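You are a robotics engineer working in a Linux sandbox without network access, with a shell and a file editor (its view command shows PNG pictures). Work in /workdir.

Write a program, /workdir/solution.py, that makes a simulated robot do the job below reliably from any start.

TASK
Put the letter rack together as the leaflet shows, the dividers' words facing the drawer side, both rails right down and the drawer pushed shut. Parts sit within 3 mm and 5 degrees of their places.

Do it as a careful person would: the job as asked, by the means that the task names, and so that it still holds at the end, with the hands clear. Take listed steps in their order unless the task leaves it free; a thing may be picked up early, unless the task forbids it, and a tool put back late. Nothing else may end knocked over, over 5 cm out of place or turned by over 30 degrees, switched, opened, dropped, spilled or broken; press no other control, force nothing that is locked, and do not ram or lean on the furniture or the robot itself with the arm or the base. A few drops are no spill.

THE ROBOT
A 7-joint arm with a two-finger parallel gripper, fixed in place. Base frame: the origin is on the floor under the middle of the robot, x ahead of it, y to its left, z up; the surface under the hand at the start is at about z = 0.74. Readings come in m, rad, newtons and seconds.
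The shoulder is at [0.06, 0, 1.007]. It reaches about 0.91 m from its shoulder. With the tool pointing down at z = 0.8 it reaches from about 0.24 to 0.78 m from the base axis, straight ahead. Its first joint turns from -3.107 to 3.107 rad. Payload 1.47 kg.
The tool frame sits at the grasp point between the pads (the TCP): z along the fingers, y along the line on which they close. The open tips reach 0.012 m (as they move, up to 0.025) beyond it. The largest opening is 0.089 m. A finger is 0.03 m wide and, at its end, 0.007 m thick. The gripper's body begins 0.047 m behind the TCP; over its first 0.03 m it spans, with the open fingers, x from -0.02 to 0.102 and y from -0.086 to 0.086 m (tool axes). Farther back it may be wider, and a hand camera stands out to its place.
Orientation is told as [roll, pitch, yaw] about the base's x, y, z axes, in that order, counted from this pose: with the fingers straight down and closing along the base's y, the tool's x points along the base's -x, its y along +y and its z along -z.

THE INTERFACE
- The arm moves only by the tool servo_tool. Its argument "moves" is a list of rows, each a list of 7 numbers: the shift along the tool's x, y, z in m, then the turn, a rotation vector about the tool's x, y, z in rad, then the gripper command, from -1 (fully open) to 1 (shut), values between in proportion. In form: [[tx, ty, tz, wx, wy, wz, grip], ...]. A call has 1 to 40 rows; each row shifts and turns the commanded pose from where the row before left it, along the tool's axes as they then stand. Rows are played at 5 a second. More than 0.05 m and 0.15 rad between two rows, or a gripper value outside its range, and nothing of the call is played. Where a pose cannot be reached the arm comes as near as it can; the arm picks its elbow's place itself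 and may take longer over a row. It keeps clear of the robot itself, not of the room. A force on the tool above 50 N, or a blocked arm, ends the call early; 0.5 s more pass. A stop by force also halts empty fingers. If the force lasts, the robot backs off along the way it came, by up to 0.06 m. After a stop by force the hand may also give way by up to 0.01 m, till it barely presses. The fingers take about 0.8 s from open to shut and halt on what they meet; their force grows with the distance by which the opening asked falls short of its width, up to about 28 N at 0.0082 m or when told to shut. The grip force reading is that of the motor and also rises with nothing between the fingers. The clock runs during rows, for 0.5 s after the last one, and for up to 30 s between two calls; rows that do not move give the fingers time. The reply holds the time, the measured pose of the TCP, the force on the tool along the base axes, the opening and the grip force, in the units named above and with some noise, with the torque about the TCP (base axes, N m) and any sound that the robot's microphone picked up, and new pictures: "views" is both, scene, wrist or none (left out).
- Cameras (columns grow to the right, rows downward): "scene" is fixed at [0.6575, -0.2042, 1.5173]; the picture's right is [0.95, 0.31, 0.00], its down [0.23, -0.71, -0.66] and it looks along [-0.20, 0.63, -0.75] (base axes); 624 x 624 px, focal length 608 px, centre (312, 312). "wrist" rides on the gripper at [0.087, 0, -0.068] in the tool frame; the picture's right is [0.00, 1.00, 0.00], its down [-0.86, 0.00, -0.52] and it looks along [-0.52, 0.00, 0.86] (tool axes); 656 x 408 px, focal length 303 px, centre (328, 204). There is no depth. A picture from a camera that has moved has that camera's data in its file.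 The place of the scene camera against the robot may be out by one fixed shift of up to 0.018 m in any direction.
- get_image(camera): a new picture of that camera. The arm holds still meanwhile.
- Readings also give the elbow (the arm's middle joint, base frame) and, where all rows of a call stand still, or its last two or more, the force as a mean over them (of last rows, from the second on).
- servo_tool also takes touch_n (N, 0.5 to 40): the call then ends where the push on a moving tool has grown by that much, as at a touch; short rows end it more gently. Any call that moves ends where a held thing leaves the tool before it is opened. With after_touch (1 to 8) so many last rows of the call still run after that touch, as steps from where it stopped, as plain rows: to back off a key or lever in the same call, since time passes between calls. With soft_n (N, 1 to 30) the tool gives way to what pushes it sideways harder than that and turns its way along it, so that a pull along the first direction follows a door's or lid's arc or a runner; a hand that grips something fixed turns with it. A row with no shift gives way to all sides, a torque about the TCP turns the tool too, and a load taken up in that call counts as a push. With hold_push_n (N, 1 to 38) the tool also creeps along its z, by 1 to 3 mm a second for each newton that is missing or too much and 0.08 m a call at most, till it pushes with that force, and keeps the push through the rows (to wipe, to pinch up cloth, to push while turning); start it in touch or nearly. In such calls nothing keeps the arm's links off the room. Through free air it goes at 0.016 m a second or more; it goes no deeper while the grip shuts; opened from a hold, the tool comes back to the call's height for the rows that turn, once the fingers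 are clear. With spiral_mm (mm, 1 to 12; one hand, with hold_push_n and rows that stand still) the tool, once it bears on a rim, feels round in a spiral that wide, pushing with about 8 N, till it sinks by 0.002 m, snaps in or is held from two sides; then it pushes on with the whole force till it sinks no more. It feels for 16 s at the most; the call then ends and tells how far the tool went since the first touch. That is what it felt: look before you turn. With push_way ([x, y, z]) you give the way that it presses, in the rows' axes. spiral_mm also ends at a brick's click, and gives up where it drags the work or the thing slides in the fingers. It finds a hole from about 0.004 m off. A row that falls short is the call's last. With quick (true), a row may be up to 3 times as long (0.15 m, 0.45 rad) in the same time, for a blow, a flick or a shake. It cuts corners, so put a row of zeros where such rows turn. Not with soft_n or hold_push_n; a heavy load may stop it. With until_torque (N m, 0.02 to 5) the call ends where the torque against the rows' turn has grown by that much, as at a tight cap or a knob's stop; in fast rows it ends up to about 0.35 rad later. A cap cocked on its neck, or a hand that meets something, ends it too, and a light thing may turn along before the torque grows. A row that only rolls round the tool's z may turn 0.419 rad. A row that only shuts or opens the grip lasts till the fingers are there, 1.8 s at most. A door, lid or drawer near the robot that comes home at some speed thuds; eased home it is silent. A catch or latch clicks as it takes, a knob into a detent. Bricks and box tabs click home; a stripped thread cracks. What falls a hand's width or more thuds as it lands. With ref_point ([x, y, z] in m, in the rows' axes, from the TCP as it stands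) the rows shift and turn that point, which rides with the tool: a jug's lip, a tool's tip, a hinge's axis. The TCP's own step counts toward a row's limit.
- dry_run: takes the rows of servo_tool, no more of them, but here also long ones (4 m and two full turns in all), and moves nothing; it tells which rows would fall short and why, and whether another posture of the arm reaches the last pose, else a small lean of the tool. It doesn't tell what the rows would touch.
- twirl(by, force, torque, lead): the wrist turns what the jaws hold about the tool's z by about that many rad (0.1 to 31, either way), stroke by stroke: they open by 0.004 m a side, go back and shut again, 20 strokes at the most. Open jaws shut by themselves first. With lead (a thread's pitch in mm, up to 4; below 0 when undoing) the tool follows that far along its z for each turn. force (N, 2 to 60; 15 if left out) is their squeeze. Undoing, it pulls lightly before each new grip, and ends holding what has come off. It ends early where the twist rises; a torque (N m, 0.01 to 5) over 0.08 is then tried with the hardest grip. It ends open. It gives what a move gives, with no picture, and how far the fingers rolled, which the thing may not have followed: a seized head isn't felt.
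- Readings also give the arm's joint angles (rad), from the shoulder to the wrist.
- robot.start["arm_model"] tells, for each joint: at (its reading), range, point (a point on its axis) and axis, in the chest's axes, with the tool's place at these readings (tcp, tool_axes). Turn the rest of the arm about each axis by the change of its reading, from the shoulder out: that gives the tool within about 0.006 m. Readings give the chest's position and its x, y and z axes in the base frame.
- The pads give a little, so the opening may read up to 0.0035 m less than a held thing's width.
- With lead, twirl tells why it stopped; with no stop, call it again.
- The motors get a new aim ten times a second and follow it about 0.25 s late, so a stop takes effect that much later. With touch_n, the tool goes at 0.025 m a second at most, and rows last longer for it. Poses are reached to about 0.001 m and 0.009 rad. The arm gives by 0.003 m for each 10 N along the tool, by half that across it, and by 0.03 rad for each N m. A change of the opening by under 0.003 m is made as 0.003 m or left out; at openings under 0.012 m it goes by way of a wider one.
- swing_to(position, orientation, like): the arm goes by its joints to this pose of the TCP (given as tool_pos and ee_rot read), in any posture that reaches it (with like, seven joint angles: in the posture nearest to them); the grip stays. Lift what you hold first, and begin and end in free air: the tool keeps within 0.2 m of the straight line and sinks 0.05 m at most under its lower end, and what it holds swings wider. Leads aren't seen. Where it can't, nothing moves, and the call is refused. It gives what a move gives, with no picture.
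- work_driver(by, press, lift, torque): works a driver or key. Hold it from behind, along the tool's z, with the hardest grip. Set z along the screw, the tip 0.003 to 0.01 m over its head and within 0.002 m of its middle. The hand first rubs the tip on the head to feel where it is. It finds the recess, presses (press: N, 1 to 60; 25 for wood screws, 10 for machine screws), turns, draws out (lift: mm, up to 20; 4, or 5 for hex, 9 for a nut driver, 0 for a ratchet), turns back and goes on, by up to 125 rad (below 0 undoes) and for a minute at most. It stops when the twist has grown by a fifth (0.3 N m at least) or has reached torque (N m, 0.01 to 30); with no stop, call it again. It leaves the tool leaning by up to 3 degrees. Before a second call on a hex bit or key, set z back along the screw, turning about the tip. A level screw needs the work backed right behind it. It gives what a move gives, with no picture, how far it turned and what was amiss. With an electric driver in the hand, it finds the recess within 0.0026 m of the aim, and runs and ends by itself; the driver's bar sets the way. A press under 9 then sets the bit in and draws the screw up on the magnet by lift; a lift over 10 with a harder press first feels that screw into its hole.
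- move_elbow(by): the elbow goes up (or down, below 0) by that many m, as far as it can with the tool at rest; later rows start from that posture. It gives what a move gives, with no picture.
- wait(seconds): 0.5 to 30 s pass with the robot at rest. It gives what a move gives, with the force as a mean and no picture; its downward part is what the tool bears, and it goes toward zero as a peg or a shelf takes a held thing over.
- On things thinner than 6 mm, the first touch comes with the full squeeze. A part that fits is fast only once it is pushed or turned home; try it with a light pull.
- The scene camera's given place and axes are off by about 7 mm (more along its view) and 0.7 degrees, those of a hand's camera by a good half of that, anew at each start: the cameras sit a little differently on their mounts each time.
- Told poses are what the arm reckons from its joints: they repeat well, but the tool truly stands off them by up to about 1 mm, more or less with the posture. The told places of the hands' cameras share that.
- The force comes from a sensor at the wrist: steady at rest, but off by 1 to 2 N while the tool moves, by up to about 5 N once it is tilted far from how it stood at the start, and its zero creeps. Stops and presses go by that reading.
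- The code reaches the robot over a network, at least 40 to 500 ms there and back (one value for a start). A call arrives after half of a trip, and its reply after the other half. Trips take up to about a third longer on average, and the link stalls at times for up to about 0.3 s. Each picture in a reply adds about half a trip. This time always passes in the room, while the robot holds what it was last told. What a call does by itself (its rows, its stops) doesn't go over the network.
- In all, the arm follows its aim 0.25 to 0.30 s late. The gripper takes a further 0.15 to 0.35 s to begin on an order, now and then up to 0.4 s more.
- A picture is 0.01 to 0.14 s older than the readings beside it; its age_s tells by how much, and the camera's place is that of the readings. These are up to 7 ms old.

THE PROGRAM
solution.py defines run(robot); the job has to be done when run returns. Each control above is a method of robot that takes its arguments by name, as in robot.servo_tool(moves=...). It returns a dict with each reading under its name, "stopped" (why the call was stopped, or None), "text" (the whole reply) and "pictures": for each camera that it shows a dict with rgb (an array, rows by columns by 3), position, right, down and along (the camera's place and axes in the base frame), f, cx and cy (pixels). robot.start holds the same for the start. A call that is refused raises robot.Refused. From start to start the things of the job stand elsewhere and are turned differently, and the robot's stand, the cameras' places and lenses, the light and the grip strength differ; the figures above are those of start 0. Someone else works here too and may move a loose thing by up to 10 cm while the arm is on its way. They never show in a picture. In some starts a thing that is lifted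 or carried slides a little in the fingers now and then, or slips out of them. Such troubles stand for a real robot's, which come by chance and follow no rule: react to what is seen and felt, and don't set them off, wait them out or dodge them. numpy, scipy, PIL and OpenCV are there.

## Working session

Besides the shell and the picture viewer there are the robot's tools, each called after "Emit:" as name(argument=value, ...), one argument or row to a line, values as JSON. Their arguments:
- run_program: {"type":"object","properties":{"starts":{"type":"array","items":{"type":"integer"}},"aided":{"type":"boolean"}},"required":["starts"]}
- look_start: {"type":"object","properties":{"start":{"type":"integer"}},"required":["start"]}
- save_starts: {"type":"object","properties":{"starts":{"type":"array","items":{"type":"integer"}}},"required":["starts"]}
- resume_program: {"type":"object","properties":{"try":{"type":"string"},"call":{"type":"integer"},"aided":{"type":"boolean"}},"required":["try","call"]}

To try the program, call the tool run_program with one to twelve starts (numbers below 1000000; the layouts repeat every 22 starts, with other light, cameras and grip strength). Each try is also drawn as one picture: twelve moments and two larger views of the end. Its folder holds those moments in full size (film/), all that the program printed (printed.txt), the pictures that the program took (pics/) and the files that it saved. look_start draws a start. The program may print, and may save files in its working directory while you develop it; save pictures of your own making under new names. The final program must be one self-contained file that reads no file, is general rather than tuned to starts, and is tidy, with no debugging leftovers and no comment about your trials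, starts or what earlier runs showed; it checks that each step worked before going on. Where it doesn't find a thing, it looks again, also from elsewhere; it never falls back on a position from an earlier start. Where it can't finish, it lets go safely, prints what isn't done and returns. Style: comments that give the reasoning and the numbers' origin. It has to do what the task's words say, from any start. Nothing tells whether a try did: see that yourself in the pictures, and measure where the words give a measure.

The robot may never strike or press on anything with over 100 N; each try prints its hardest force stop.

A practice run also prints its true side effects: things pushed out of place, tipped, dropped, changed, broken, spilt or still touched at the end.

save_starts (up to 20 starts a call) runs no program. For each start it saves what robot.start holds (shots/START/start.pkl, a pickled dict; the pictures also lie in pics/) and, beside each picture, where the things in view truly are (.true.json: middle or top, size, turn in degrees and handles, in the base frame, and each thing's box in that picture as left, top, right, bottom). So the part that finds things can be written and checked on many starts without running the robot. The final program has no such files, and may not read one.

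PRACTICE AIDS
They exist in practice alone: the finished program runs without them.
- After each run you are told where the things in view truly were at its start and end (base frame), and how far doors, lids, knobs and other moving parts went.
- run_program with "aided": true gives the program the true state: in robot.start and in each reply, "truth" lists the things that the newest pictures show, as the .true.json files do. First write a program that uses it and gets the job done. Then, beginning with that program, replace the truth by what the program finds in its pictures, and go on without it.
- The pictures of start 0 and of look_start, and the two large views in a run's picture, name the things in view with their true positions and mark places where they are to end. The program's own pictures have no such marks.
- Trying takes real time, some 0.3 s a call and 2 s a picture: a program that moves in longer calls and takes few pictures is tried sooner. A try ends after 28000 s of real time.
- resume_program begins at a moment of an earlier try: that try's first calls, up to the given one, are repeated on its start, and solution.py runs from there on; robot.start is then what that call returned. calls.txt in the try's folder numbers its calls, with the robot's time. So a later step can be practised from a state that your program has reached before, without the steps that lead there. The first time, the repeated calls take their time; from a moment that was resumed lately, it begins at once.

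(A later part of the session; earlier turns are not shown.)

```bash
cd /workdir && cat src/d_arm.py src/e_kit.py src/g_setup.py
```

```text
# ----------------------------------------------------------------------------
# Moving: straight lines for short moves, arcs round the shoulder for long ones.
# ----------------------------------------------------------------------------

DOWN = pose(np.diag([-1.0, 1, -1]))           # the tool's axes where ee_rot reads zero
OUTWARD = pose(np.diag([1.0, -1, -1]))        # fingers down, the camera on the +x side
FULL_OPENING = 0.089
SPIN_LIMIT = 2.6                              # joint 7 ends at 3.05 rad; the elbow's sway takes the rest


class Trouble(Exception):
    """A step did not work out; the text says how."""


class Arm:
    def __init__(self, robot):
        self.robot = robot
        start = robot.start
        self.shoulder = np.array(start["chest position"]) + start["arm_model"]["point"][1]
        self.read(start)
        self.aim = self.tool                  # the commanded pose, from which rows count
        self.grip = -1.0
        self.free_force = self.force

    def read(self, reply):
        self.reply = reply
        self.tool = pose(Rotation.from_euler("xyz", reply["ee_rot"]).as_matrix(), reply["tool_pos"]) @ DOWN
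        self.opening = reply["opening"]
        self.force = np.array(reply.get("mean force", reply["wrist_force"]))
        self.stopped = reply.get("stopped") or ("out of reach" if "out of reach" in reply.get("text", "") else None)

    def slack(self, T):
        """How much farther the arm could stretch at this pose. From the arm's model: the
        wrist lies 0.247 m behind the TCP and 0.076 m off its axis, 0.649 m out at most."""
        wrist = T[:3, 3] - 0.247 * T[:3, 2] - self.shoulder
        lengthwise = wrist @ T[:3, 2]
        return 0.649 - np.hypot(lengthwise, size(wrist - lengthwise * T[:3, 2]) - 0.076)

    def bearing(self, point):
        """The direction and the level distance of a point from the shoulder."""
        x, y = (point - self.shoulder)[:2]
        return np.arctan2(y, x), np.hypot(x, y)

    def radial(self, direction, distance, z):
        """An upright frame at that place, its x pointing away from the shoulder."""
        return shift(*self.shoulder[:2]) @ turn(z=direction) @ shift(distance, 0, z)

    def to_polar(self, T):
        """Direction, distance, height, two angles of lean, and the spin about the fingers.
        The spin is 0 with the camera outward, which is the middle of joint 7's range."""
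        direction, distance = self.bearing(T[:3, 3])
        local = turn(z=-direction) @ T @ OUTWARD
        axis = np.cross([0, 0, 1], local[:3, 2])
        lean = axis / (size(axis) + 1e-12) * np.arctan2(size(axis), local[2, 2])
        return np.array([direction, distance, T[2, 3], *lean[:2], heading(turn(*-lean) @ local)])

    def from_polar(self, polar):
        return self.radial(*polar[:3]) @ turn(*polar[3:5]) @ turn(z=polar[5]) @ OUTWARD

    def reaches(self, T):
        """Whether the arm is neither stretched out, nor folded up, nor wound up at a pose.
        The more the hand leans, the sooner its camera meets the forearm."""
        return (self.slack(T) > 6 * MM and not self.folded(T)
                and abs(self.to_polar(T)[5]) < SPIN_LIMIT - min(tilt(T @ OUTWARD) ** 2, 0.95))

    def folded(self, T):
        """With the wrist nearer to the shoulder than 0.21 m, the elbow is at its end."""
        return size(carry(T, [0, 0, -0.247]) - self.shoulder) < 0.21

    @property
    def twisted(self):
        """With the upper arm upright, joints 1 and 3 can drift against each other to their ends."""
        return abs(self.reply["joint angles"][2]) > 1.6

    def unwind(self, z):
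        """Swing to the posture that all moves here count on: elbow up, joint 7 in mid-range."""
        here = self.bearing(self.tool[:3, 3])[0]
        # A swing is refused if the tool would stray too far, so several ends are offered.
        for direction, distance in product((here, here - 0.4, here + 0.4), (0.45, 0.55, 0.35)):
            goal = self.from_polar([direction, distance, z, 0, 0, 0])
            angles = Rotation.from_matrix((goal @ DOWN)[:3, :3]).as_euler("xyz")
            with suppress(self.robot.Refused):
                self.read(self.robot.swing_to(position=goal[:3, 3].tolist(), orientation=angles.tolist(),
                                              like=[float(direction), 0, 0, 1.6, 0, 1.5, 0]))
                self.aim = self.tool
                return

    def move(self, *goals, pace=25 * MM, rest=0, **options):
        """Go straight through the goals, by pace in each row. Tells whether it got there."""
        path = [self.aim]
        for goal in goals:
            here = path[-1]
            change = between(here, goal)
            # A turn counts as the way of a point 0.2 m off.
            count = int(np.ceil(max(size(change[:3]), 0.2 * size(change[3:]), 1e-9) / pace))
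            path += [blend(here, goal, (k + 1) / count) for k in range(count)]
        path += [path[-1]] * rest
        for first in range(0, len(path) - 1, 40):
            piece = path[first:first + 41]
            rows = [[*between(a, b).tolist(), self.grip] for a, b in zip(piece, piece[1:])]
            self.read(self.robot.servo_tool(moves=rows, **options))
            self.aim = piece[-1]
            if self.stopped:
                self.aim = self.where_stopped(piece)
                return False
        return True

    def can_follow(self, path):
        """Ask, without moving, whether the joints allow a path from the present posture."""
        marks = [self.aim, *path[::-1][::1 + len(path) // 40][::-1]]
        rows = [[*between(a, b).tolist(), self.grip] for a, b in zip(marks, marks[1:])]
        return not self.robot.dry_run(moves=rows).get("would fall short")

    def where_stopped(self, path):
        """The commanded pose after a stop: on the path after a touch, else as measured."""
        if "row's line" not in self.stopped:
            return self.tool
        fine = [blend(a, b, share) for a, b in zip(path, path[1:]) for share in np.linspace(0, 1, 21)]
        return min(fine, key=lambda T: size(T[:3, 3] - self.tool[:3, 3]))

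    def rest(self, **options):
        """Stand still in free air, for a steady force reading or a picture. The count of
        the commanded pose drifts by a millimetre or two, so it is drawn to the measured one."""
        self.move(rest=2, **options)
        self.aim = blend(self.aim, self.tool, 0.5)
        self.free_force = self.force

    def push(self, way):
        """The force (N) with which the tool bears along a direction."""
        return (self.free_force - self.force) @ way

    def nudge(self, way, **options):
        return self.move(shift(*way) @ self.aim, **options)

    def feel(self, *goals, force=6.0, pace=5 * MM):
        """Go through the goals, but stop at a touch. Tells whether the way was free."""
        return self.move(*goals, pace=pace, touch_n=force)

    def trim(self, goal, point, ways):
        """Go to a pose so that a point of the load is true along the given ways. The motors'
        aims come in steps of 1 mm and half a degree, so it may take a few small tries."""
        in_hand = carry(inverse(goal), point)
        if not self.feel(goal):
            return False
        for _ in range(4):
            miss = (point - carry(self.tool, in_hand)) @ ways.T
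            if np.abs(miss).max() < 0.3 * MM:
                break
            if not self.nudge(0.8 * miss @ ways):
                return False
        return True

    def open_to(self, opening):
        self.grip = float(1 - 2 * min(opening / FULL_OPENING, 1))
        self.move(rest=1)


# ----------------------------------------------------------------------------
# The kit: where each part goes, how it can be held, and how it can rest.
# ----------------------------------------------------------------------------

Hold = namedtuple("Hold", "pose width")       # the tool in a part's frame; the part's width there
APPROACH, RELEASE = 16 * MM, 8 * MM           # by how much more than that the fingers open
LEANS = range(-136, 137, 8)

RECESS = np.array([RECESS_X, RECESS_Y, 0]) * MM
MOUTH_X = sum(MOUTH_XS) / 2
DRAWER_SEAT = shift(MOUTH_X * MM, (-BASE_Y - DRAWER_FACE) * MM, MOUTH_ZS[0] * MM)


def grasp(x, y, z, width, spin, lean=0, beyond=0, frame=np.eye(4)):
    """The fingertips round a point, or so far beyond it (mm). spin turns the camera from +x;
    lean tilts the wrist away from the camera's side (degrees)."""
    tips = frame @ shift(x * MM, y * MM, z * MM) @ turn(z=spin * DEG) @ turn(y=-lean * DEG) @ OUTWARD
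    return Hold(tips @ shift(z=beyond * MM - tip_length(width * MM)), width * MM)


def pinches(points, width, spins=(0, 180), beyond=0):
    return [grasp(*point, width, spin, lean, beyond) for point in points for lean in LEANS for spin in spins]


def edge_holds(frames, width, corners):
    """Holds for a board that lies flat: the pads take two edges that run along a frame's x.
    Their low corners, at the x given for each lean, stay 0.5 mm above what it lies on."""
    return [grasp(x - 15 * np.cos(lean * DEG), 0, 15 * np.sin(lean * DEG) - 2.5, width, spin, sign * lean,
                  frame=frame @ turn(x=face * np.pi / 2))
            for lean, x in corners for frame in frames for face in (1, -1) for spin, sign in ((180, 1), (0, -1))]


def aslant(hold, at):
    """An edge hold, fitted to a board that leans on something by up to 35 degrees:
    the pads close level, and reach down as far as its lower edge."""
    up, across = at[2, :3], hold.pose[:3, 1]
    slant = np.arctan2(up @ across, abs(up[1]))
    if not 1 * DEG < abs(slant) < 35 * DEG:
        return hold
    normal = np.array([0, np.sign(up[1]), 0])
    pivot = shift(*hold.pose[:3, 3] * [1, 0, 1])
    change = turn(*slant * np.cross(normal, across)) @ shift(*-normal * hold.width / 2 * np.sin(abs(slant)))
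    return Hold(pivot @ change @ inverse(pivot) @ hold.pose, hold.width)


def both_ends(z):
    return [shift(z=z * MM) @ turn(z=end) for end in (0, np.pi)]


def board_rests(on_end):
    """A flat board is set up in two stages: by its edges onto one end, then by its faces."""
    return [[turn(y=on_end), turn(y=-on_end)], [turn(x=np.pi / 2), turn(x=-np.pi / 2)]]


class Part(Thing):
    def __init__(self, name, shape, seats, grasps, holds, rests, short=np.eye(4), edges=()):
        super().__init__(name, shape)
        self.seats = seats                    # the like poses that it may have on the base
        self.short = short                    # the shift from those to where it is let go
        self.grasps = grasps                  # the holds by which it is put in, the best first
        self.holds = grasps + holds           # all holds, but for ...
        self.edges = edges                    # ... those of a board by its edges
        # Its attitudes on the table, each with the number of stages to standing upright.
        self.rests = []
        for stage, attitudes in enumerate([[np.eye(4)], *rests]):
            for attitude in attitudes:
                points = carry(attitude, shape.skin)
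                low, high = points.min(0), points.max(0)
                self.rests.append((stage, shift(*-(low + high)[:2] / 2, -low[2]) @ attitude))

    def holds_at(self, at):
        return self.holds + [aslant(hold, at) for hold in self.edges]


def make_divider(colour, slot_y):
    top = DIVIDER_TOPS[colour]
    # More than 24 mm down, the flare of the fingers would meet the taller neighbour.
    grasps = [grasp(0, 0, top - 24, 6, spin) for spin in (180, 0)]
    holds = pinches([(x, 0, top - 22) for x in (0, -28, 28)] + [(x, 0, 24) for x in (-66, 66)], 6)
    edges = edge_holds(both_ends(26), 28, [(45, 59), (35, 60), (0, 79)])
    # Where no ear can be reached, it is first moved by its tab.
    edges += edge_holds([turn(y=-np.pi / 2)], 80, [(0, 8), (40, 3)])
    edges += edge_holds([turn(y=np.pi / 2)], 80, [(40, -3)])
    # Only the lowest one balances on the end of an ear; the others rest on ear and crown.
    on_end = np.pi / 2 + np.arctan2(82 - 42.5, top - 3.5 - 40) * (top > 80)
    seat = shift(SLOT_X * MM, slot_y * MM, (BASE_TOP - TAB) * MM)
    return Part(f"{colour} divider", divider_shape(colour, top), [seat], grasps, holds,
                board_rests(on_end), edges=edges)


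def make_rail(name, shape, x):
    # Beside the tall dividers the hand may have to keep to the rail's front end, or lean.
    grasps = [grasp(along, 0, RAIL_TOP - 15, 6, spin, lean)
              for lean in (0, 10, 20, 30) for along in (0, -12, 12, -24, 24, -36, 36) for spin in (0, 180)]
    holds = pinches([(0, 0, 22)] + [(sign * x, 0, z) for x, z in ((40, 22), (36, 33), (57, 24)) for sign in (1, -1)], 6)
    edges = edge_holds(both_ends(RAIL_TOP / 2), RAIL_TOP, [(45, 0), (35, 0), (0, 15), (45, 54), (0, 80)])
    seats = [shift(x * MM, 0, BASE_TOP * MM) @ turn(z=yaw) for yaw in (np.pi / 2, -np.pi / 2)]
    # The fingers would meet the dividers' ears, so a rail is let go 9 mm high.
    return Part(name, shape, seats, grasps, holds, board_rests(np.pi / 2), shift(z=9 * MM), edges)


def make_drawer():
    # It is held by its sides near the front, and so can be slid in till 44 mm are left.
    grasps = [grasp(0, -13 + 0.4 * lean, 9 + 0.26 * lean, 50, spin, lean)
              for lean in (0, 10, 20) for spin in (90, -90)]
    holds = pinches([(0, y, z) for y in (-10, 25) for z in (6, 16)], 50, (90, -90))
    # Hemmed in, it can still be taken by a wall.
    holds += pinches([(x, 12, 12) for x in (-23.5, 23.5)], 3, (90, -90)) + pinches([(0, DRAWER_BACK - 2.4, 12)], 4.7)
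    return Part("drawer", drawer_shape(), [DRAWER_SEAT], grasps, holds, [[turn(x=-np.pi / 2)]], shift(y=-44 * MM))


def make_cup():
    # It often stands beyond the reach of the upright hand.
    grasps = [grasp(0, 0, CUP_TOP - 20, 2 * CUP_R, 0, lean, 10) for lean in range(0, 51, 5)]
    holds = pinches([(0, 0, CUP_TOP - 25), (0, 0, 25)], 2 * CUP_R, beyond=8)
    floor = shift(*RECESS + (BASE_TOP - RECESS_DEPTH) * MM * UP)
    return Part("pen cup", cup_shape(), [floor @ turn(z=yaw * DEG) for yaw in range(0, 360, 20)],
                grasps, holds, [[turn(y=-np.pi / 2), turn(y=np.pi / 2)]])


# ----------------------------------------------------------------------------
# Step 1: the base must stand within easy reach, with room for the drawer.
# ----------------------------------------------------------------------------

UPRIGHT_REACH = 0.695                         # how far out a divider can be lifted upright
MOST_PULLS = 5                                # for any one part; one or two in all do as a rule


def floor_plan(xs, ys):
    """An oblong's corners and points along its sides, as places counted from the recess."""
    sides = oblong(xs, ys, 0)
    return flat(np.vstack([along(sides, 30)[0], np.array(sides)[:, 0] * MM]) - RECESS)


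BASE_PLAN = floor_plan((-BASE_X, BASE_X), (-BASE_Y, BASE_Y))
# The floor space of the whole drawer in front of its opening, with a finger on each side.
DRAWER_PLAN = floor_plan((MOUTH_X - 48, MOUTH_X + 48), (-BASE_Y - 108, -BASE_Y))


def trail(facing, way):
    """Where the base's x points after its recess was drawn along a short way. It swings
    like a trailer; 0.1 m is the mean arm of the friction under it."""
    lever = facing * flat(RECESS)
    return facing * np.exp(1j * (lever.conj() * way).imag / (0.1 ** 2 + abs(lever) ** 2))


class Setup(Bench):
    def __init__(self, robot):
        super().__init__(robot)
        self.pulls = Counter()                # by the number of parts that were in place
        self.aside = False                    # whether the base is kept out of a fallen part's way

    def tray_pull(self):
        """The shift of the dividers' tray that brings all of them within upright reach."""
        bearings = [self.arm.bearing(divider.at[:3, 3]) for divider in self.waiting]
        direction, distance = max(bearings, key=lambda bearing: bearing[1], default=(0, 0))
        return carry(turn(z=direction), [min(0, UPRIGHT_REACH - distance), 0, 0])

    def room_for_base(self, later):
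        """The free floor: now, or later, with the next part taken and the dividers' tray drawn in."""
        bodies = [(t.at, t.shape) for t in self.standing([self.base, *self.seats, later and self.next_part])]
        return self.floor.room(bodies + [(shift(*later * self.tray_pull()) @ self.trays[0].at, self.trays[0].shape)])

    def base_place(self):
        """The recess's place and the base's direction, as arrays of one."""
        return flat(carry(self.base.at, [RECESS])), np.exp([1j * heading(self.base.at)])

    def want_of_room(self, recess, facing, room, margin):
        """By how much (m) places for the base fall short of what the other steps need."""
        body, way = (recess[:, None] + facing[:, None] * plan for plan in (BASE_PLAN, DRAWER_PLAN))
        shoulder = flat(self.arm.shoulder)
        out = abs(way - shoulder)
        # Beyond 0.58 m the leaning hand is near the end of its reach, and the upright one
        # beyond 0.72 m; inside 0.22 m the arm is folded too tightly.
        wants = [abs(body.mean(1) - shoulder) - 0.58, out.max(1) - 0.72, 0.22 - out.min(1),
                 10 * MM - room(body).min(1), 10 * MM - room(way).min(1)]
        # The wrist cannot turn far enough to put the drawer in from the far side.
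        away = np.angle(1j * facing / (way.mean(1) - shoulder))
        wants.append(0.1 * (abs(away) - SPIN_LIMIT + 0.2))
        return sum((want + margin).clip(0) for want in wants)

    def cramped(self):
        if self.aside or self.drawer in self.seats or self.pulls[len(self.seats)] >= MOST_PULLS:
            return False
        # A place that was good enough to begin with is not given up for a small want.
        margin = -8 * MM * bool(self.seats)
        return self.want_of_room(*self.base_place(), self.room_for_base(later=True), margin)[0] > 0

    def plan_pull(self, shunned=None):
        """The first of the fewest straight pulls that bring the base to a roomy place, and
        0.15 m from a shunned point; none at all if it cannot be placed better."""
        now, free = self.room_for_base(later=False), self.room_for_base(later=True)

        def then(places):
            return free(places) if shunned is None else np.minimum(free(places), abs(places - flat(shunned)) - 0.15)

        recess, facing = self.base_place()
        tight = min(now(recess + facing * BASE_PLAN).min(), 12 * MM) - 3 * MM
        first, gone = np.zeros(1, complex), np.zeros(1)
        best = self.want_of_room(recess, facing, then, 20 * MM)[0] - 5 * MM, 0
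        ways = 10 * MM * np.exp(1j * np.arange(24) * 15 * DEG)
        for number in range(4):
            way = np.tile(ways, len(recess))
            recess, facing, first, gone = (each.repeat(len(ways)) for each in (recess, facing, first, gone))
            # Pushed backward, a trailer swings out to either side.
            clear, ends = abs(np.angle(way / facing / flat(RECESS))) < 125 * DEG, []
            for count in range(1, 17):
                recess, facing, gone = recess + way, trail(facing, way), gone + abs(way)
                # The swing is known to about 3 degrees, so the gap has to grow on the way.
                gap = now(recess[:, None] + facing[:, None] * BASE_PLAN).min(1)
                clear &= gap > (tight + 0.08 * gone).clip(max=15 * MM)
                if count % 2 == 0:
                    ends.append([each[clear] for each in (recess, facing, first if number else count * way, gone)])
            recess, facing, first, gone = map(np.concatenate, zip(*ends))
            cost = self.want_of_room(recess, facing, then, 20 * MM) + 0.02 * gone + 5 * MM * number
            # Of ends that are much alike only the best goes on to a further pull.
            order = np.argsort(cost)
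            kinds = np.round(recess[order] / 0.02) + 1000 * np.round(np.angle(facing[order]) / 0.15)
            order = order[np.sort(np.unique(kinds, return_index=True)[1])[:400]]
            recess, facing, first, gone = (each[order] for each in (recess, facing, first, gone))
            if len(order) and cost[order[0]] < best[0]:
                best = cost[order[0]], first[0]
                print(f"  pull {number + 1}: {np.round(first[0] / MM)} cost {best[0] / MM:.0f} gone {gone[0] / MM:.0f}") #D
            if best[0] < 5 * MM * (number + 2):
                break
        return np.array([best[1].real, best[1].imag, 0])

    def bring_base(self, shunned=None):
        """Draw the base along by its recess, with the shut fingers as a pin in it.
        Tells whether there was a better place for it."""
        arm, base = self.arm, self.base
        self.pulls[len(self.seats)] += 1
        way = self.plan_pull(shunned)
        if not way.any():
            return False
        # The tips, 30 by 13 mm, have 14 mm of play across and 8 mm along their width.
        play = 12 * MM * way / size(way)
        floor = carry(base.at, RECESS + (BASE_TOP - RECESS_DEPTH) * MM * UP)
        spins = sorted((np.pi / 2, -np.pi / 2), key=lambda spin: abs(spin - arm.to_polar(arm.aim)[5]))
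        pins = self.pins(floor, [(0, -lean, spin) for lean in np.arange(0, 0.7, 0.05) for spin in spins], [base])
        pin = next((pin for pin in pins if self.clear_run(pin, way + play, [base, *self.seats])), None)
        if pin is None:
            raise Trouble("the base is out of reach")
        arm.open_to(0)
        self.travel(shift(z=25 * MM) @ pin)
        arm.rest()
        touched = not arm.feel(shift(z=-5 * MM) @ pin, force=4, pace=2 * MM)
        print("  pin", touched, (arm.tool[2, 3] - pin[2, 3]) / MM) #D
        if not touched or abs(arm.tool[2, 3] - pin[2, 3]) > RECESS_DEPTH / 2 * MM:
            self.lose(base)
            raise Trouble("the fingers did not find the base's recess")
        self.drag(shift(*way + play) @ pin)
        gone = ((arm.tool - pin)[:3, 3] - play) * [1, 1, 0]
        for _ in range(10):
            facing = np.exp(1j * heading(base.at))
            swing = turn(z=np.angle(trail(facing, flat(gone) / 10) / facing))
            base.at = shift(*gone / 10) @ base.at @ shift(*RECESS) @ swing @ shift(*-RECESS)
        arm.move(shift(*-play / 3 + 5 * MM * UP) @ arm.aim, shift(z=35 * MM) @ arm.aim)
        guess = base.at #D
        view = self.look_at(carry(base.at, [0, 0, BASE_TOP * MM]), 0.3, arm.to_polar(arm.aim)[5])
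        if not self.spot(base, [view], base.at[:3, 3], 0.15, 2):
            self.lose(base)
            raise Trouble("the base did not come along")
        print("  against the guess", between(guess, base.at) / UNITS) #D
        return True

    def pins(self, point, attitudes, spare=()):
        """The poses, of the given leans and spins, in which the shut tips can come down on a point."""
        for attitude in attitudes:
            pin = self.arm.from_polar([*self.arm.bearing(point), point[2], *attitude]) @ shift(z=-tip_length(0))
            # Of leaning tips, one edge comes down first.
            pin = shift(z=point[2] - carry(pin, hand_shape(0).skin)[:, 2].min()) @ pin
            if self.clear_run(pin, 25 * MM * UP, spare):
                yield pin

    def clear_run(self, pin, way, spare):
        """Whether the shut hand can go straight on from a pose, past all but the spared things."""
        path = (shift(*share * way) @ pin for share in np.linspace(0, 1, 2 + int(size(way) / (8 * MM))))
        return all(self.arm.reaches(T) and self.room(T, 0, spare) > 4 * MM for T in path)

    def drag(self, goal):
        """Pull on to the goal. The recess is shallow, so the tips are kept on its floor, but
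        lightly: the harder they press, the more the base judders. It slides at about 10 N;
        a brief jolt is no reason to end, a standstill is."""
        arm = self.arm
        while True:
            start = arm.tool
            there = arm.move(shift(*(goal - arm.aim)[:2, 3]) @ arm.aim, pace=2.5 * MM, hold_push_n=3, touch_n=25)
            print("    pulled", arm.stopped and arm.stopped[:20], arm.force, (arm.tool - start)[:3, 3] / MM) #D
            arm.aim = arm.tool
            if there or size((arm.tool - start)[:2, 3]) < 2 * MM or abs((arm.tool - goal)[2, 3]) > 5 * MM:
                return
```

```bash
cd /workdir && cat src/z_dev.py; cat w/sum.sh; ls runs | tail -20; grep -n "STEP\|Mishap\|set up\|set down at\|push" runs/047_start31/printed.txt | cut -c1-170 | head -90
```

```text
import pickle, sys, time, traceback, builtins, glob, os
_log=open('dev.txt','w'); _calls=[]; _print=builtins.print
np.set_printoptions(linewidth=200,suppress=True,precision=3)
def print(*a):
    _print('%3d'%len(_calls),*a,file=_log,flush=True)
class _Robot:
    def __init__(s,r): s.r=r; s.start=r.start; s.Refused=r.Refused
    def __getattr__(s,n):
        def f(**k):
            r=getattr(s.r,n)(**k); _calls.append((n,k,r)); return r
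        return f
_run=run; _jobs=[]; _init=Job.__init__; _fits=[]
def _i(s,r):
    if r.start['t']>0:
        st=pickle.load(open('/workdir/shots/0/start.pkl','rb'))
        r.start={**st,**r.start,'pictures':st['pictures']}
    _init(s,r); _jobs.append(s)
Job.__init__=_i
_look=Job.look
def _l(s):
    v=_look(s); v.call=len(_calls); return v
_lose=Job.lose
def _lo(s,t):
    print('  LOSE',t.name,'held' if t.held else '', None if t.at is None else (t.place(s.arm.tool)[:3,3]-[0,0,s.table])/MM); _lose(s,t)
Job.lose=_lo
Job.look=_l
_fit=Eyes.fit
def _f(s,loose,views,*a,**k):
    before={t.name:(None if t.at is None else t.at.copy(),t.held) for t in s.things}
    q=_fit(s,loose,views,*a,**k)
    _fits.append(dict(call=len(_calls),views=[v.call for v in views],loose={t.name:l for t,l in loose.items()},before=before,after={t.name:(None if t.at is None else t.at.copy(),t.held) for t in s.things},seats={t.name:v for t,v in s.things[0].riders.items()},mount=s.mount.copy(),q=q,args=(a,k)))
    return q
Eyes.fit=_f
def run(robot):
    t0=time.time()
    try: _run(_Robot(robot))
    except Exception: print(traceback.format_exc()); _print('CRASH')
    j=_jobs[0]
    print('real %.0f cpu %.0f sim %.0f'%(time.time()-t0,time.process_time(),j.arm.reply['t']),'FINISHED' if j.finished else 'unfinished')
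    pickle.dump(dict(start=robot.start,calls=_calls,fits=_fits,wood=j.wood,lens=j.eyes.lens,things={t.name:(t.at,t.held) for t in j.things}),open('log.pkl','wb'))
exec(open('/workdir/w/state.py').read())
def _do(s,action,a):
    r=s.arm.reply
    pickle.dump(dump_state(s),open('check_%.1f_%d.pkl'%(r['t'],round(r['tool_pos'][0]*1e4)),'wb'))
    print('STEP',action.__name__,*[getattr(x,'name',x) for x in a if not isinstance(x,dict)],'t',r['t'])
Job.announce=_do
_w=Job.work
def _work(s):
    r=s.arm.robot.start
    if r['t']>0:
        def miss(f):
            t_,x_=map(float,os.path.basename(f)[6:-4].split('_')); return abs(t_-r['t'])/10+abs(x_-r['tool_pos'][0]*1e4)/10
        hits=[(f,pickle.load(open(f,'rb'))) for f in sorted(glob.glob('/workdir/runs/*/check_*.pkl'),key=miss)[:20] if not any(b in f for b in ('/032_','/033_','/034_'))]
        hits=[(f,c) for f,c in hits if 'arm' in c and abs(between(c['arm']['aim'],s.arm.tool)/UNITS).max()<4]
        f,c=hits[0]
        print('resumed',f,r['t'],between(c['arm']['aim'],s.arm.tool)/UNITS)
        load_state(s,c)
    _w(s)
Job.work=_work
if os.path.exists('/workdir/w/drill.py'): exec(open('/workdir/w/drill.py').read())
#!/bin/bash
# sum.sh RUN : troubles and ends of all starts of a run
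for d in /workdir/runs/$1_start*; do echo "== ${d##*/} $(grep -c 'STEP bring' $d/dev.txt) pulls; $(tail -1 $d/dev.txt)"; grep 'DROP\|set up\|Mishap\|Not done\|found\|Error\|set down \[' $d/dev.txt | sed -E 's/the commanded pose.*//; s/the force on the tool changed.*/touch/; s/the hand was stopped on its way/stopped/; s/([0-9]\.[0-9]{2})[0-9]+/\1/g; s/  +/ /g; s/(found [a-z ]+)\[[^]]*\]/\1/' | grep -v "Mishap: the held thing" | cut -c1-120 | awk '{k=$0; sub(/^ *[0-9]+/,"",k); gsub(/[-0-9.]+/,"",k); if (k ~ /Mishap/ && ++n[k]>2) {if(n[k]==3) print "..."; stop=1}; if(!stop||k~/Not done/) print}'; done
042_start134
043_start134
044_start134
045_start127
046_start22
046_start23
046_start24
046_start25
046_start26
046_start27
046_start28
046_start29
047_start23
047_start26
047_start28
047_start30
047_start31
047_start32
047_start33
047_start34
```

```bash
cd /workdir && grep "STEP\|Mishap\|set up\|set down at\|push\|DROP\|found" runs/047_start31/dev.txt | cut -c1-150 | head -130; for s in 23 32; do echo == $s; grep "Mishap\|set up\|set down at\|push\|DROP\|found\|Not done" runs/047_start$s/dev.txt | cut -c1-150 | head -40; done
```

```text
  0 STEP find_all t 0.0
 19 STEP place_tray t 38.8
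 19 STEP fetch first rail t 38.8
 19   set up: stage 0 width 6 [ 0.     0.    49.672] [-0.427  0.664  0.796 -0.008 -0.006  0.537]
 30 STEP set_down second rail t 92.5
 30   set down at [ 0.455 -0.355  0.74 ] 0.0 [-0.732  0.531  0.79  -0.     0.001  0.383]
 32 Mishap: the hand was stopped on its way (stopped in row 4: the held thing left the tool; the commanded pose is now the measured one)
 34 STEP find second rail t 100.4
 44   found second rail [ 10.523   4.449 -74.125] 25.64953950963922 114.6561977793
 44 STEP review t 117.8
 55 STEP fetch first rail t 144.1
 55   push out [-99.586  83.562   0.   ] 18.999999999999904 [-0.389  0.669  0.788  0.4    0.006 -1.986]
 62   pushed [-98.074  83.468  -3.286] None [ 2.15 -1.97  0.19]
 62 Mishap: the hand could not get at the first rail
 64 STEP find first rail t 204.6
 75   found first rail [ -5.168 -15.569  16.048] 22.653641860351126 110.62063300626582
 75 STEP review t 226.0
 86 STEP find second rail t 254.0
 96   found second rail [-80.688 127.167 -19.817] 6.386617785030135 0.8526354352747306
 96 STEP find_drawer drawer t 288.9
106   found drawer [-35.883  73.796  -0.149] 5.905172857755048 0.4512549131816931
106 STEP find pen cup t 312.6
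116   found pen cup [-47.875 102.651   1.502] 7.501844806564684 0.286179835805548
116 STEP find fittings tray t 335.9
126   found fittings tray [-62.15   84.002  -0.448] 0.15434413530246438 0.029473183819757758
126 STEP fetch first rail t 359.0
126   set up: stage 0 width 50 [  0.    -13.     31.621] [-0.5    0.593  0.778  0.     0.     0.864]
137 STEP set_down drawer t 384.4
137   set down at [ 0.43  -0.355  0.74 ] 0.0 [-0.778  0.503  0.77   0.001 -0.001  0.604]
148 STEP review t 413.7
159 STEP fetch first rail t 433.4
159   set up: stage 0 width 48 [ 0.     0.    67.915] [-0.351  0.691  0.816  0.    -0.     0.   ]
170 STEP set_down pen cup t 488.4
170   set down at [ 0.455 -0.03   0.74 ] 0.0 [-0.076  0.397  0.807 -0.     0.001  0.076]
181 STEP review t 525.8
192 STEP fetch first rail t 544.0
192   set up: stage 0 width 6 [ 0.     0.    49.672] [-0.274  0.545  0.796 -0.007 -0.006  0.62 ]
203 STEP set_down second rail t 598.5
203   set down at [0.43  0.145 0.74 ] 0.0 [ 0.372  0.397  0.789  0.    -0.     0.326]
205 Mishap: the hand was stopped on its way (stopped in row 27: the held thing left the tool; the commanded pose is now the measured one)
207 STEP find second rail t 622.0
217   found second rail [  -2.481   -5.371 -103.806] 3.9253547856822335 92.0151330733585
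217 STEP review t 639.9
228 STEP fetch first rail t 671.0
228   set up: stage 0 width 50 [  0.    -13.     31.621] [-0.778  0.502  0.772  0.001  0.002  0.591]
239 STEP set_down drawer t 725.0
239   set down at [ 0.43  -0.355  0.74 ] 0.0 [-0.77   0.501  0.772 -0.     0.002  0.247]
250 STEP review t 744.8
261 STEP fetch first rail t 764.8
261   set up: stage 0 width 50 [  0.    -13.     31.621] [-0.774  0.502  0.772  0.     0.     0.249]
272 STEP set_down drawer t 822.8
272   set down at [ 0.43  -0.355  0.74 ] 0.0 [-0.77   0.501  0.771 -0.     0.     0.247]
283 STEP review t 842.5
294 STEP fetch first rail t 862.3
294   set up: stage 0 width 50 [  0.    -13.     31.621] [-0.772  0.501  0.772  0.     0.     0.246]
305 STEP set_down drawer t 920.7
305   set down at [ 0.43  -0.355  0.74 ] 0.0 [-0.77   0.501  0.771  0.001 -0.003  0.247]
316 STEP review t 940.3
327 STEP fetch first rail t 960.0
327   set up: stage 0 width 50 [  0.    -13.     31.621] [-0.772  0.502  0.772  0.003 -0.     0.247]
338 STEP set_down drawer t 1018.4
338   set down at [ 0.43  -0.355  0.74 ] 0.0 [-0.77   0.501  0.771 -0.001  0.003  0.246]
349 STEP review t 1038.1
360 STEP fetch first rail t 1057.8
360   set up: stage 0 width 50 [  0.    -13.     31.621] [-0.772  0.501  0.772  0.001 -0.003  0.247]
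371 STEP set_down drawer t 1116.1
371   set down at [ 0.43  -0.355  0.74 ] 0.0 [-0.77   0.5    0.773 -0.001  0.006  0.247]
382 STEP review t 1135.9
393 STEP fetch first rail t 1155.5
393   set up: stage 0 width 50 [  0.    -13.     31.621] [-0.774  0.501  0.772 -0.002 -0.     0.248]
404 STEP set_down drawer t 1215.3
404   set down at [ 0.43  -0.355  0.74 ] 0.0 [-0.771  0.5    0.772 -0.     0.     0.247]
415 STEP review t 1235.7
426 STEP fetch first rail t 1255.5
426   set up: stage 0 width 50 [  0.    -13.     31.621] [-0.772  0.501  0.772 -0.001 -0.001  0.249]
437 STEP set_down drawer t 1313.5
437   set down at [ 0.43  -0.355  0.74 ] 0.0 [-0.77   0.5    0.772 -0.001  0.004  0.247]
448 STEP review t 1333.3
459 STEP fetch first rail t 1353.0
459   set up: stage 0 width 50 [  0.    -13.     31.621] [-0.771  0.501  0.772 -0.001 -0.002  0.242]
470 STEP set_down drawer t 1411.7
470   set down at [ 0.43  -0.355  0.74 ] 0.0 [-0.77   0.501  0.772  0.001 -0.003  0.247]
481 STEP review t 1431.3
492 STEP fetch first rail t 1451.0
492   set up: stage 0 width 50 [  0.    -13.     31.621] [-0.769  0.502  0.772  0.001 -0.002  0.244]
503 STEP set_down drawer t 1508.9
503   set down at [ 0.43  -0.355  0.74 ] 0.0 [-0.771  0.5    0.772 -0.     0.001  0.247]
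514 STEP review t 1528.4
525 STEP fetch first rail t 1548.3
525   set up: stage 0 width 50 [  0.    -13.     31.621] [-0.773  0.5    0.772  0.002  0.007  0.245]
536 STEP set_down drawer t 1606.8
536   set down at [ 0.43  -0.355  0.74 ] 0.0 [-0.77   0.501  0.771 -0.     0.     0.247]
547 STEP review t 1626.2
558 STEP fetch first rail t 1645.9
558   set up: stage 0 width 50 [  0.    -13.     31.621] [-0.772  0.501  0.772 -0.002  0.002  0.241]
566 Mishap: the drawer is not where it was
569 STEP find_drawer drawer t 1704.9
580   found drawer [ 6.073 93.168 -0.497] -0.030848502966085434 0.18297939612383185
580 STEP review t 1726.2
591 STEP fetch first rail t 1753.9
591   set up: stage 0 width 50 [  0.    -13.     31.621] [-0.609  0.446  0.772 -0.     0.    -0.075]
602 STEP set_down drawer t 1811.0
602   set down at [ 0.405 -0.305  0.74 ] 0.0 [-0.719  0.449  0.772 -0.    -0.002 -0.153]
613 STEP review t 1832.0
624 STEP fetch first rail t 1850.3
624   set up: stage 1 width 40 [  1.415 -25.672  20.   ] [ 0.316  0.398  0.77   0.205 -0.573  0.361]
635 STEP set_down second rail t 1908.5
635   set down at [0.412 0.152 0.808] 89.99999999999999 [ 0.42   0.414  0.81  -0.718  0.632  0.849]
644 STEP review t 1935.3
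655 STEP fetch first rail t 1954.4
655   set up: stage 0 width 6 [18.335 -0.    38.509] [ 0.345  0.413  0.826  0.44   0.596 -0.722]
666 STEP set_down second rail t 2008.1
666   set down at [0.43 0.17 0.74] 0.0 [ 0.449  0.391  0.779 -0.365 -0.756 -0.449]
677 STEP review t 2033.8
688 STEP fetch first rail t 2053.2
688   set up: stage 0 width 6 [ 0.     0.    49.672] [ 0.417  0.419  0.791  0.013 -0.001 -0.416]
699 STEP set_down second rail t 2110.4
699   set down at [0.43 0.17 0.74] 0.0 [ 0.43   0.408  0.789  0.     0.003 -0.081]
710 STEP review t 2130.7
721 STEP fetch first rail t 2148.8
721   set up: stage 0 width 6 [ 0.     0.    49.672] [ 0.431  0.408  0.79   0.013  0.001 -0.081]
732 STEP set_down second rail t 2204.6
732   set down at [0.43 0.17 0.74] 0.0 [ 0.43   0.408  0.789  0.     0.001 -0.081]
743 STEP review t 2223.5
754 STEP fetch first rail t 2242.5
754   set up: stage 0 width 6 [ 0.     0.    49.672] [ 0.429  0.408  0.79   0.014 -0.003 -0.082]
765 STEP set_down second rail t 2298.2
765   set down at [0.43 0.17 0.74] 0.0 [ 0.43   0.408  0.79  -0.    -0.    -0.081]
776 STEP review t 2316.9
787 STEP fetch first rail t 2334.7
== 23
 33 DROP first rail
 33 Mishap: the held thing left the tool
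 46   found first rail [  1.974   6.513 -50.371] 22.561141193079838 119.91938965039944
 81   push out [-57.851  68.944   0.   ] 18.999999999999904 [-0.316  0.683  0.782  0.     0.    -1.   ]
 88   pushed [-57.391  69.324  -3.697] None [ 0.02 -0.43  0.1 ]
 88 Mishap: the hand could not get at the first rail
101   found first rail [ 24.389 -23.478 -18.202] 3.9542231117510873 90.84281516990482
112 Mishap: the hand could not get at the first rail
124   found first rail [-0.085 -0.311 -1.12 ] 4.505338167094419 92.42274796980142
135 Mishap: the hand could not get at the first rail
147   found first rail [-0.443 -0.334 -0.237] 4.988323051425603 92.21896115615208
158 Mishap: the hand could not get at the first rail
170   found first rail [-0.548 -0.083 -1.231] 4.7561328300138594 92.42408072341499
181   push out [-93.969  34.202   0.   ] 11.499999999999954 [-0.255  0.711  0.79  -0.407 -0.595  1.987]
188   pushed [-93.231  31.839  -4.135] None [ 0.44 -0.03 -0.15]
188 Mishap: the hand could not get at the first rail
201   found first rail [ 46.152 -18.108   0.092] 6.188226412883302 89.60599504655748
212   push out [-75.175  27.362   0.   ] 11.499999999999954 [-0.254  0.711  0.79  -0.407 -0.595  1.987]
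219   pushed [-76.088  26.78   -5.135] None [ 0.23  0.04 -0.2 ]
219 Mishap: the hand could not get at the first rail
232   found first rail [ 37.431 -14.02   -3.298] 2.6370476586189406 87.79048818314095
243 Mishap: the hand could not get at the first rail
246 Not done: not seen in place: blue divider, green divider, yellow divider, red divider, first rail, second rail, drawer, pen cup
== 32
 33 DROP first rail
 33 Mishap: the held thing left the tool
 46   found first rail [ -0.294   1.618 -65.383] 10.055155782143887 91.80383105553705
 57   set up: stage 0 width 50 [  0.    -13.     31.621] [ 0.168  0.714  0.777 -0.    -0.     0.802]
 68   set down at [0.611 0.001 0.739] 0.0 [-0.016  0.543  0.77  -0.002  0.002  0.889]
 90   set up: stage 1 width 40 [  6.285 -24.999  20.   ] [ 0.261  0.716  0.774  0.509 -0.59   0.711]
101   set down at [0.501 0.119 0.807] 89.99999999999999 [ 0.236  0.486  0.814 -0.223  0.754  0.287]
121   set up: stage 0 width 6 [18.335 -0.    38.509] [ 0.182  0.468  0.827  0.694  0.237 -1.226]
133   set down at [0.511 0.101 0.739] 0.0 [ 0.23   0.445  0.777 -0.19  -0.811 -0.23 ]
166 DROP recovered first rail
166   set down at [0.511 0.101 0.739] 0.0 [ 0.221  0.462  0.788 -0.    -0.    -0.221]
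202 DROP second rail
202 Mishap: the held thing left the tool
215   found second rail [-11.468   1.877 -42.657] 23.962415667704185 122.07547756342136
297   push out [-78.785  13.892   0.   ] 11.499999999999954 [ 0.371  0.658  0.789 -0.608 -0.388  1.98 ]
304   pushed [-79.439  13.989  -4.447] None [0.01 0.11 0.02]
304 Mishap: the hand could not get at the second rail
317   found second rail [ 26.426  -7.231 -20.501] 4.079981923263976 91.23472105043567
328 Mishap: the hand could not get at the second rail
340   found second rail [-0.067  0.092  0.462] 4.554826632000908 93.10555251815681
351 Mishap: the hand could not get at the second rail
363   found second rail [ 0.105 -0.379 -0.575] 3.4312097982674983 90.23987798854641
374 Mishap: the hand could not get at the second rail
386   found second rail [-0.044 -0.543 -0.913] 3.1365231121157633 90.17647257024404
397 Mishap: the hand could not get at the second rail
409   found second rail [-0.781 -0.283  0.676] 4.033944750398644 93.48094403124969
420 Mishap: the hand could not get at the second rail
423 Not done: not seen in place: blue divider, green divider, yellow divider, red divider, first rail, second rail, drawer, pen cup
```

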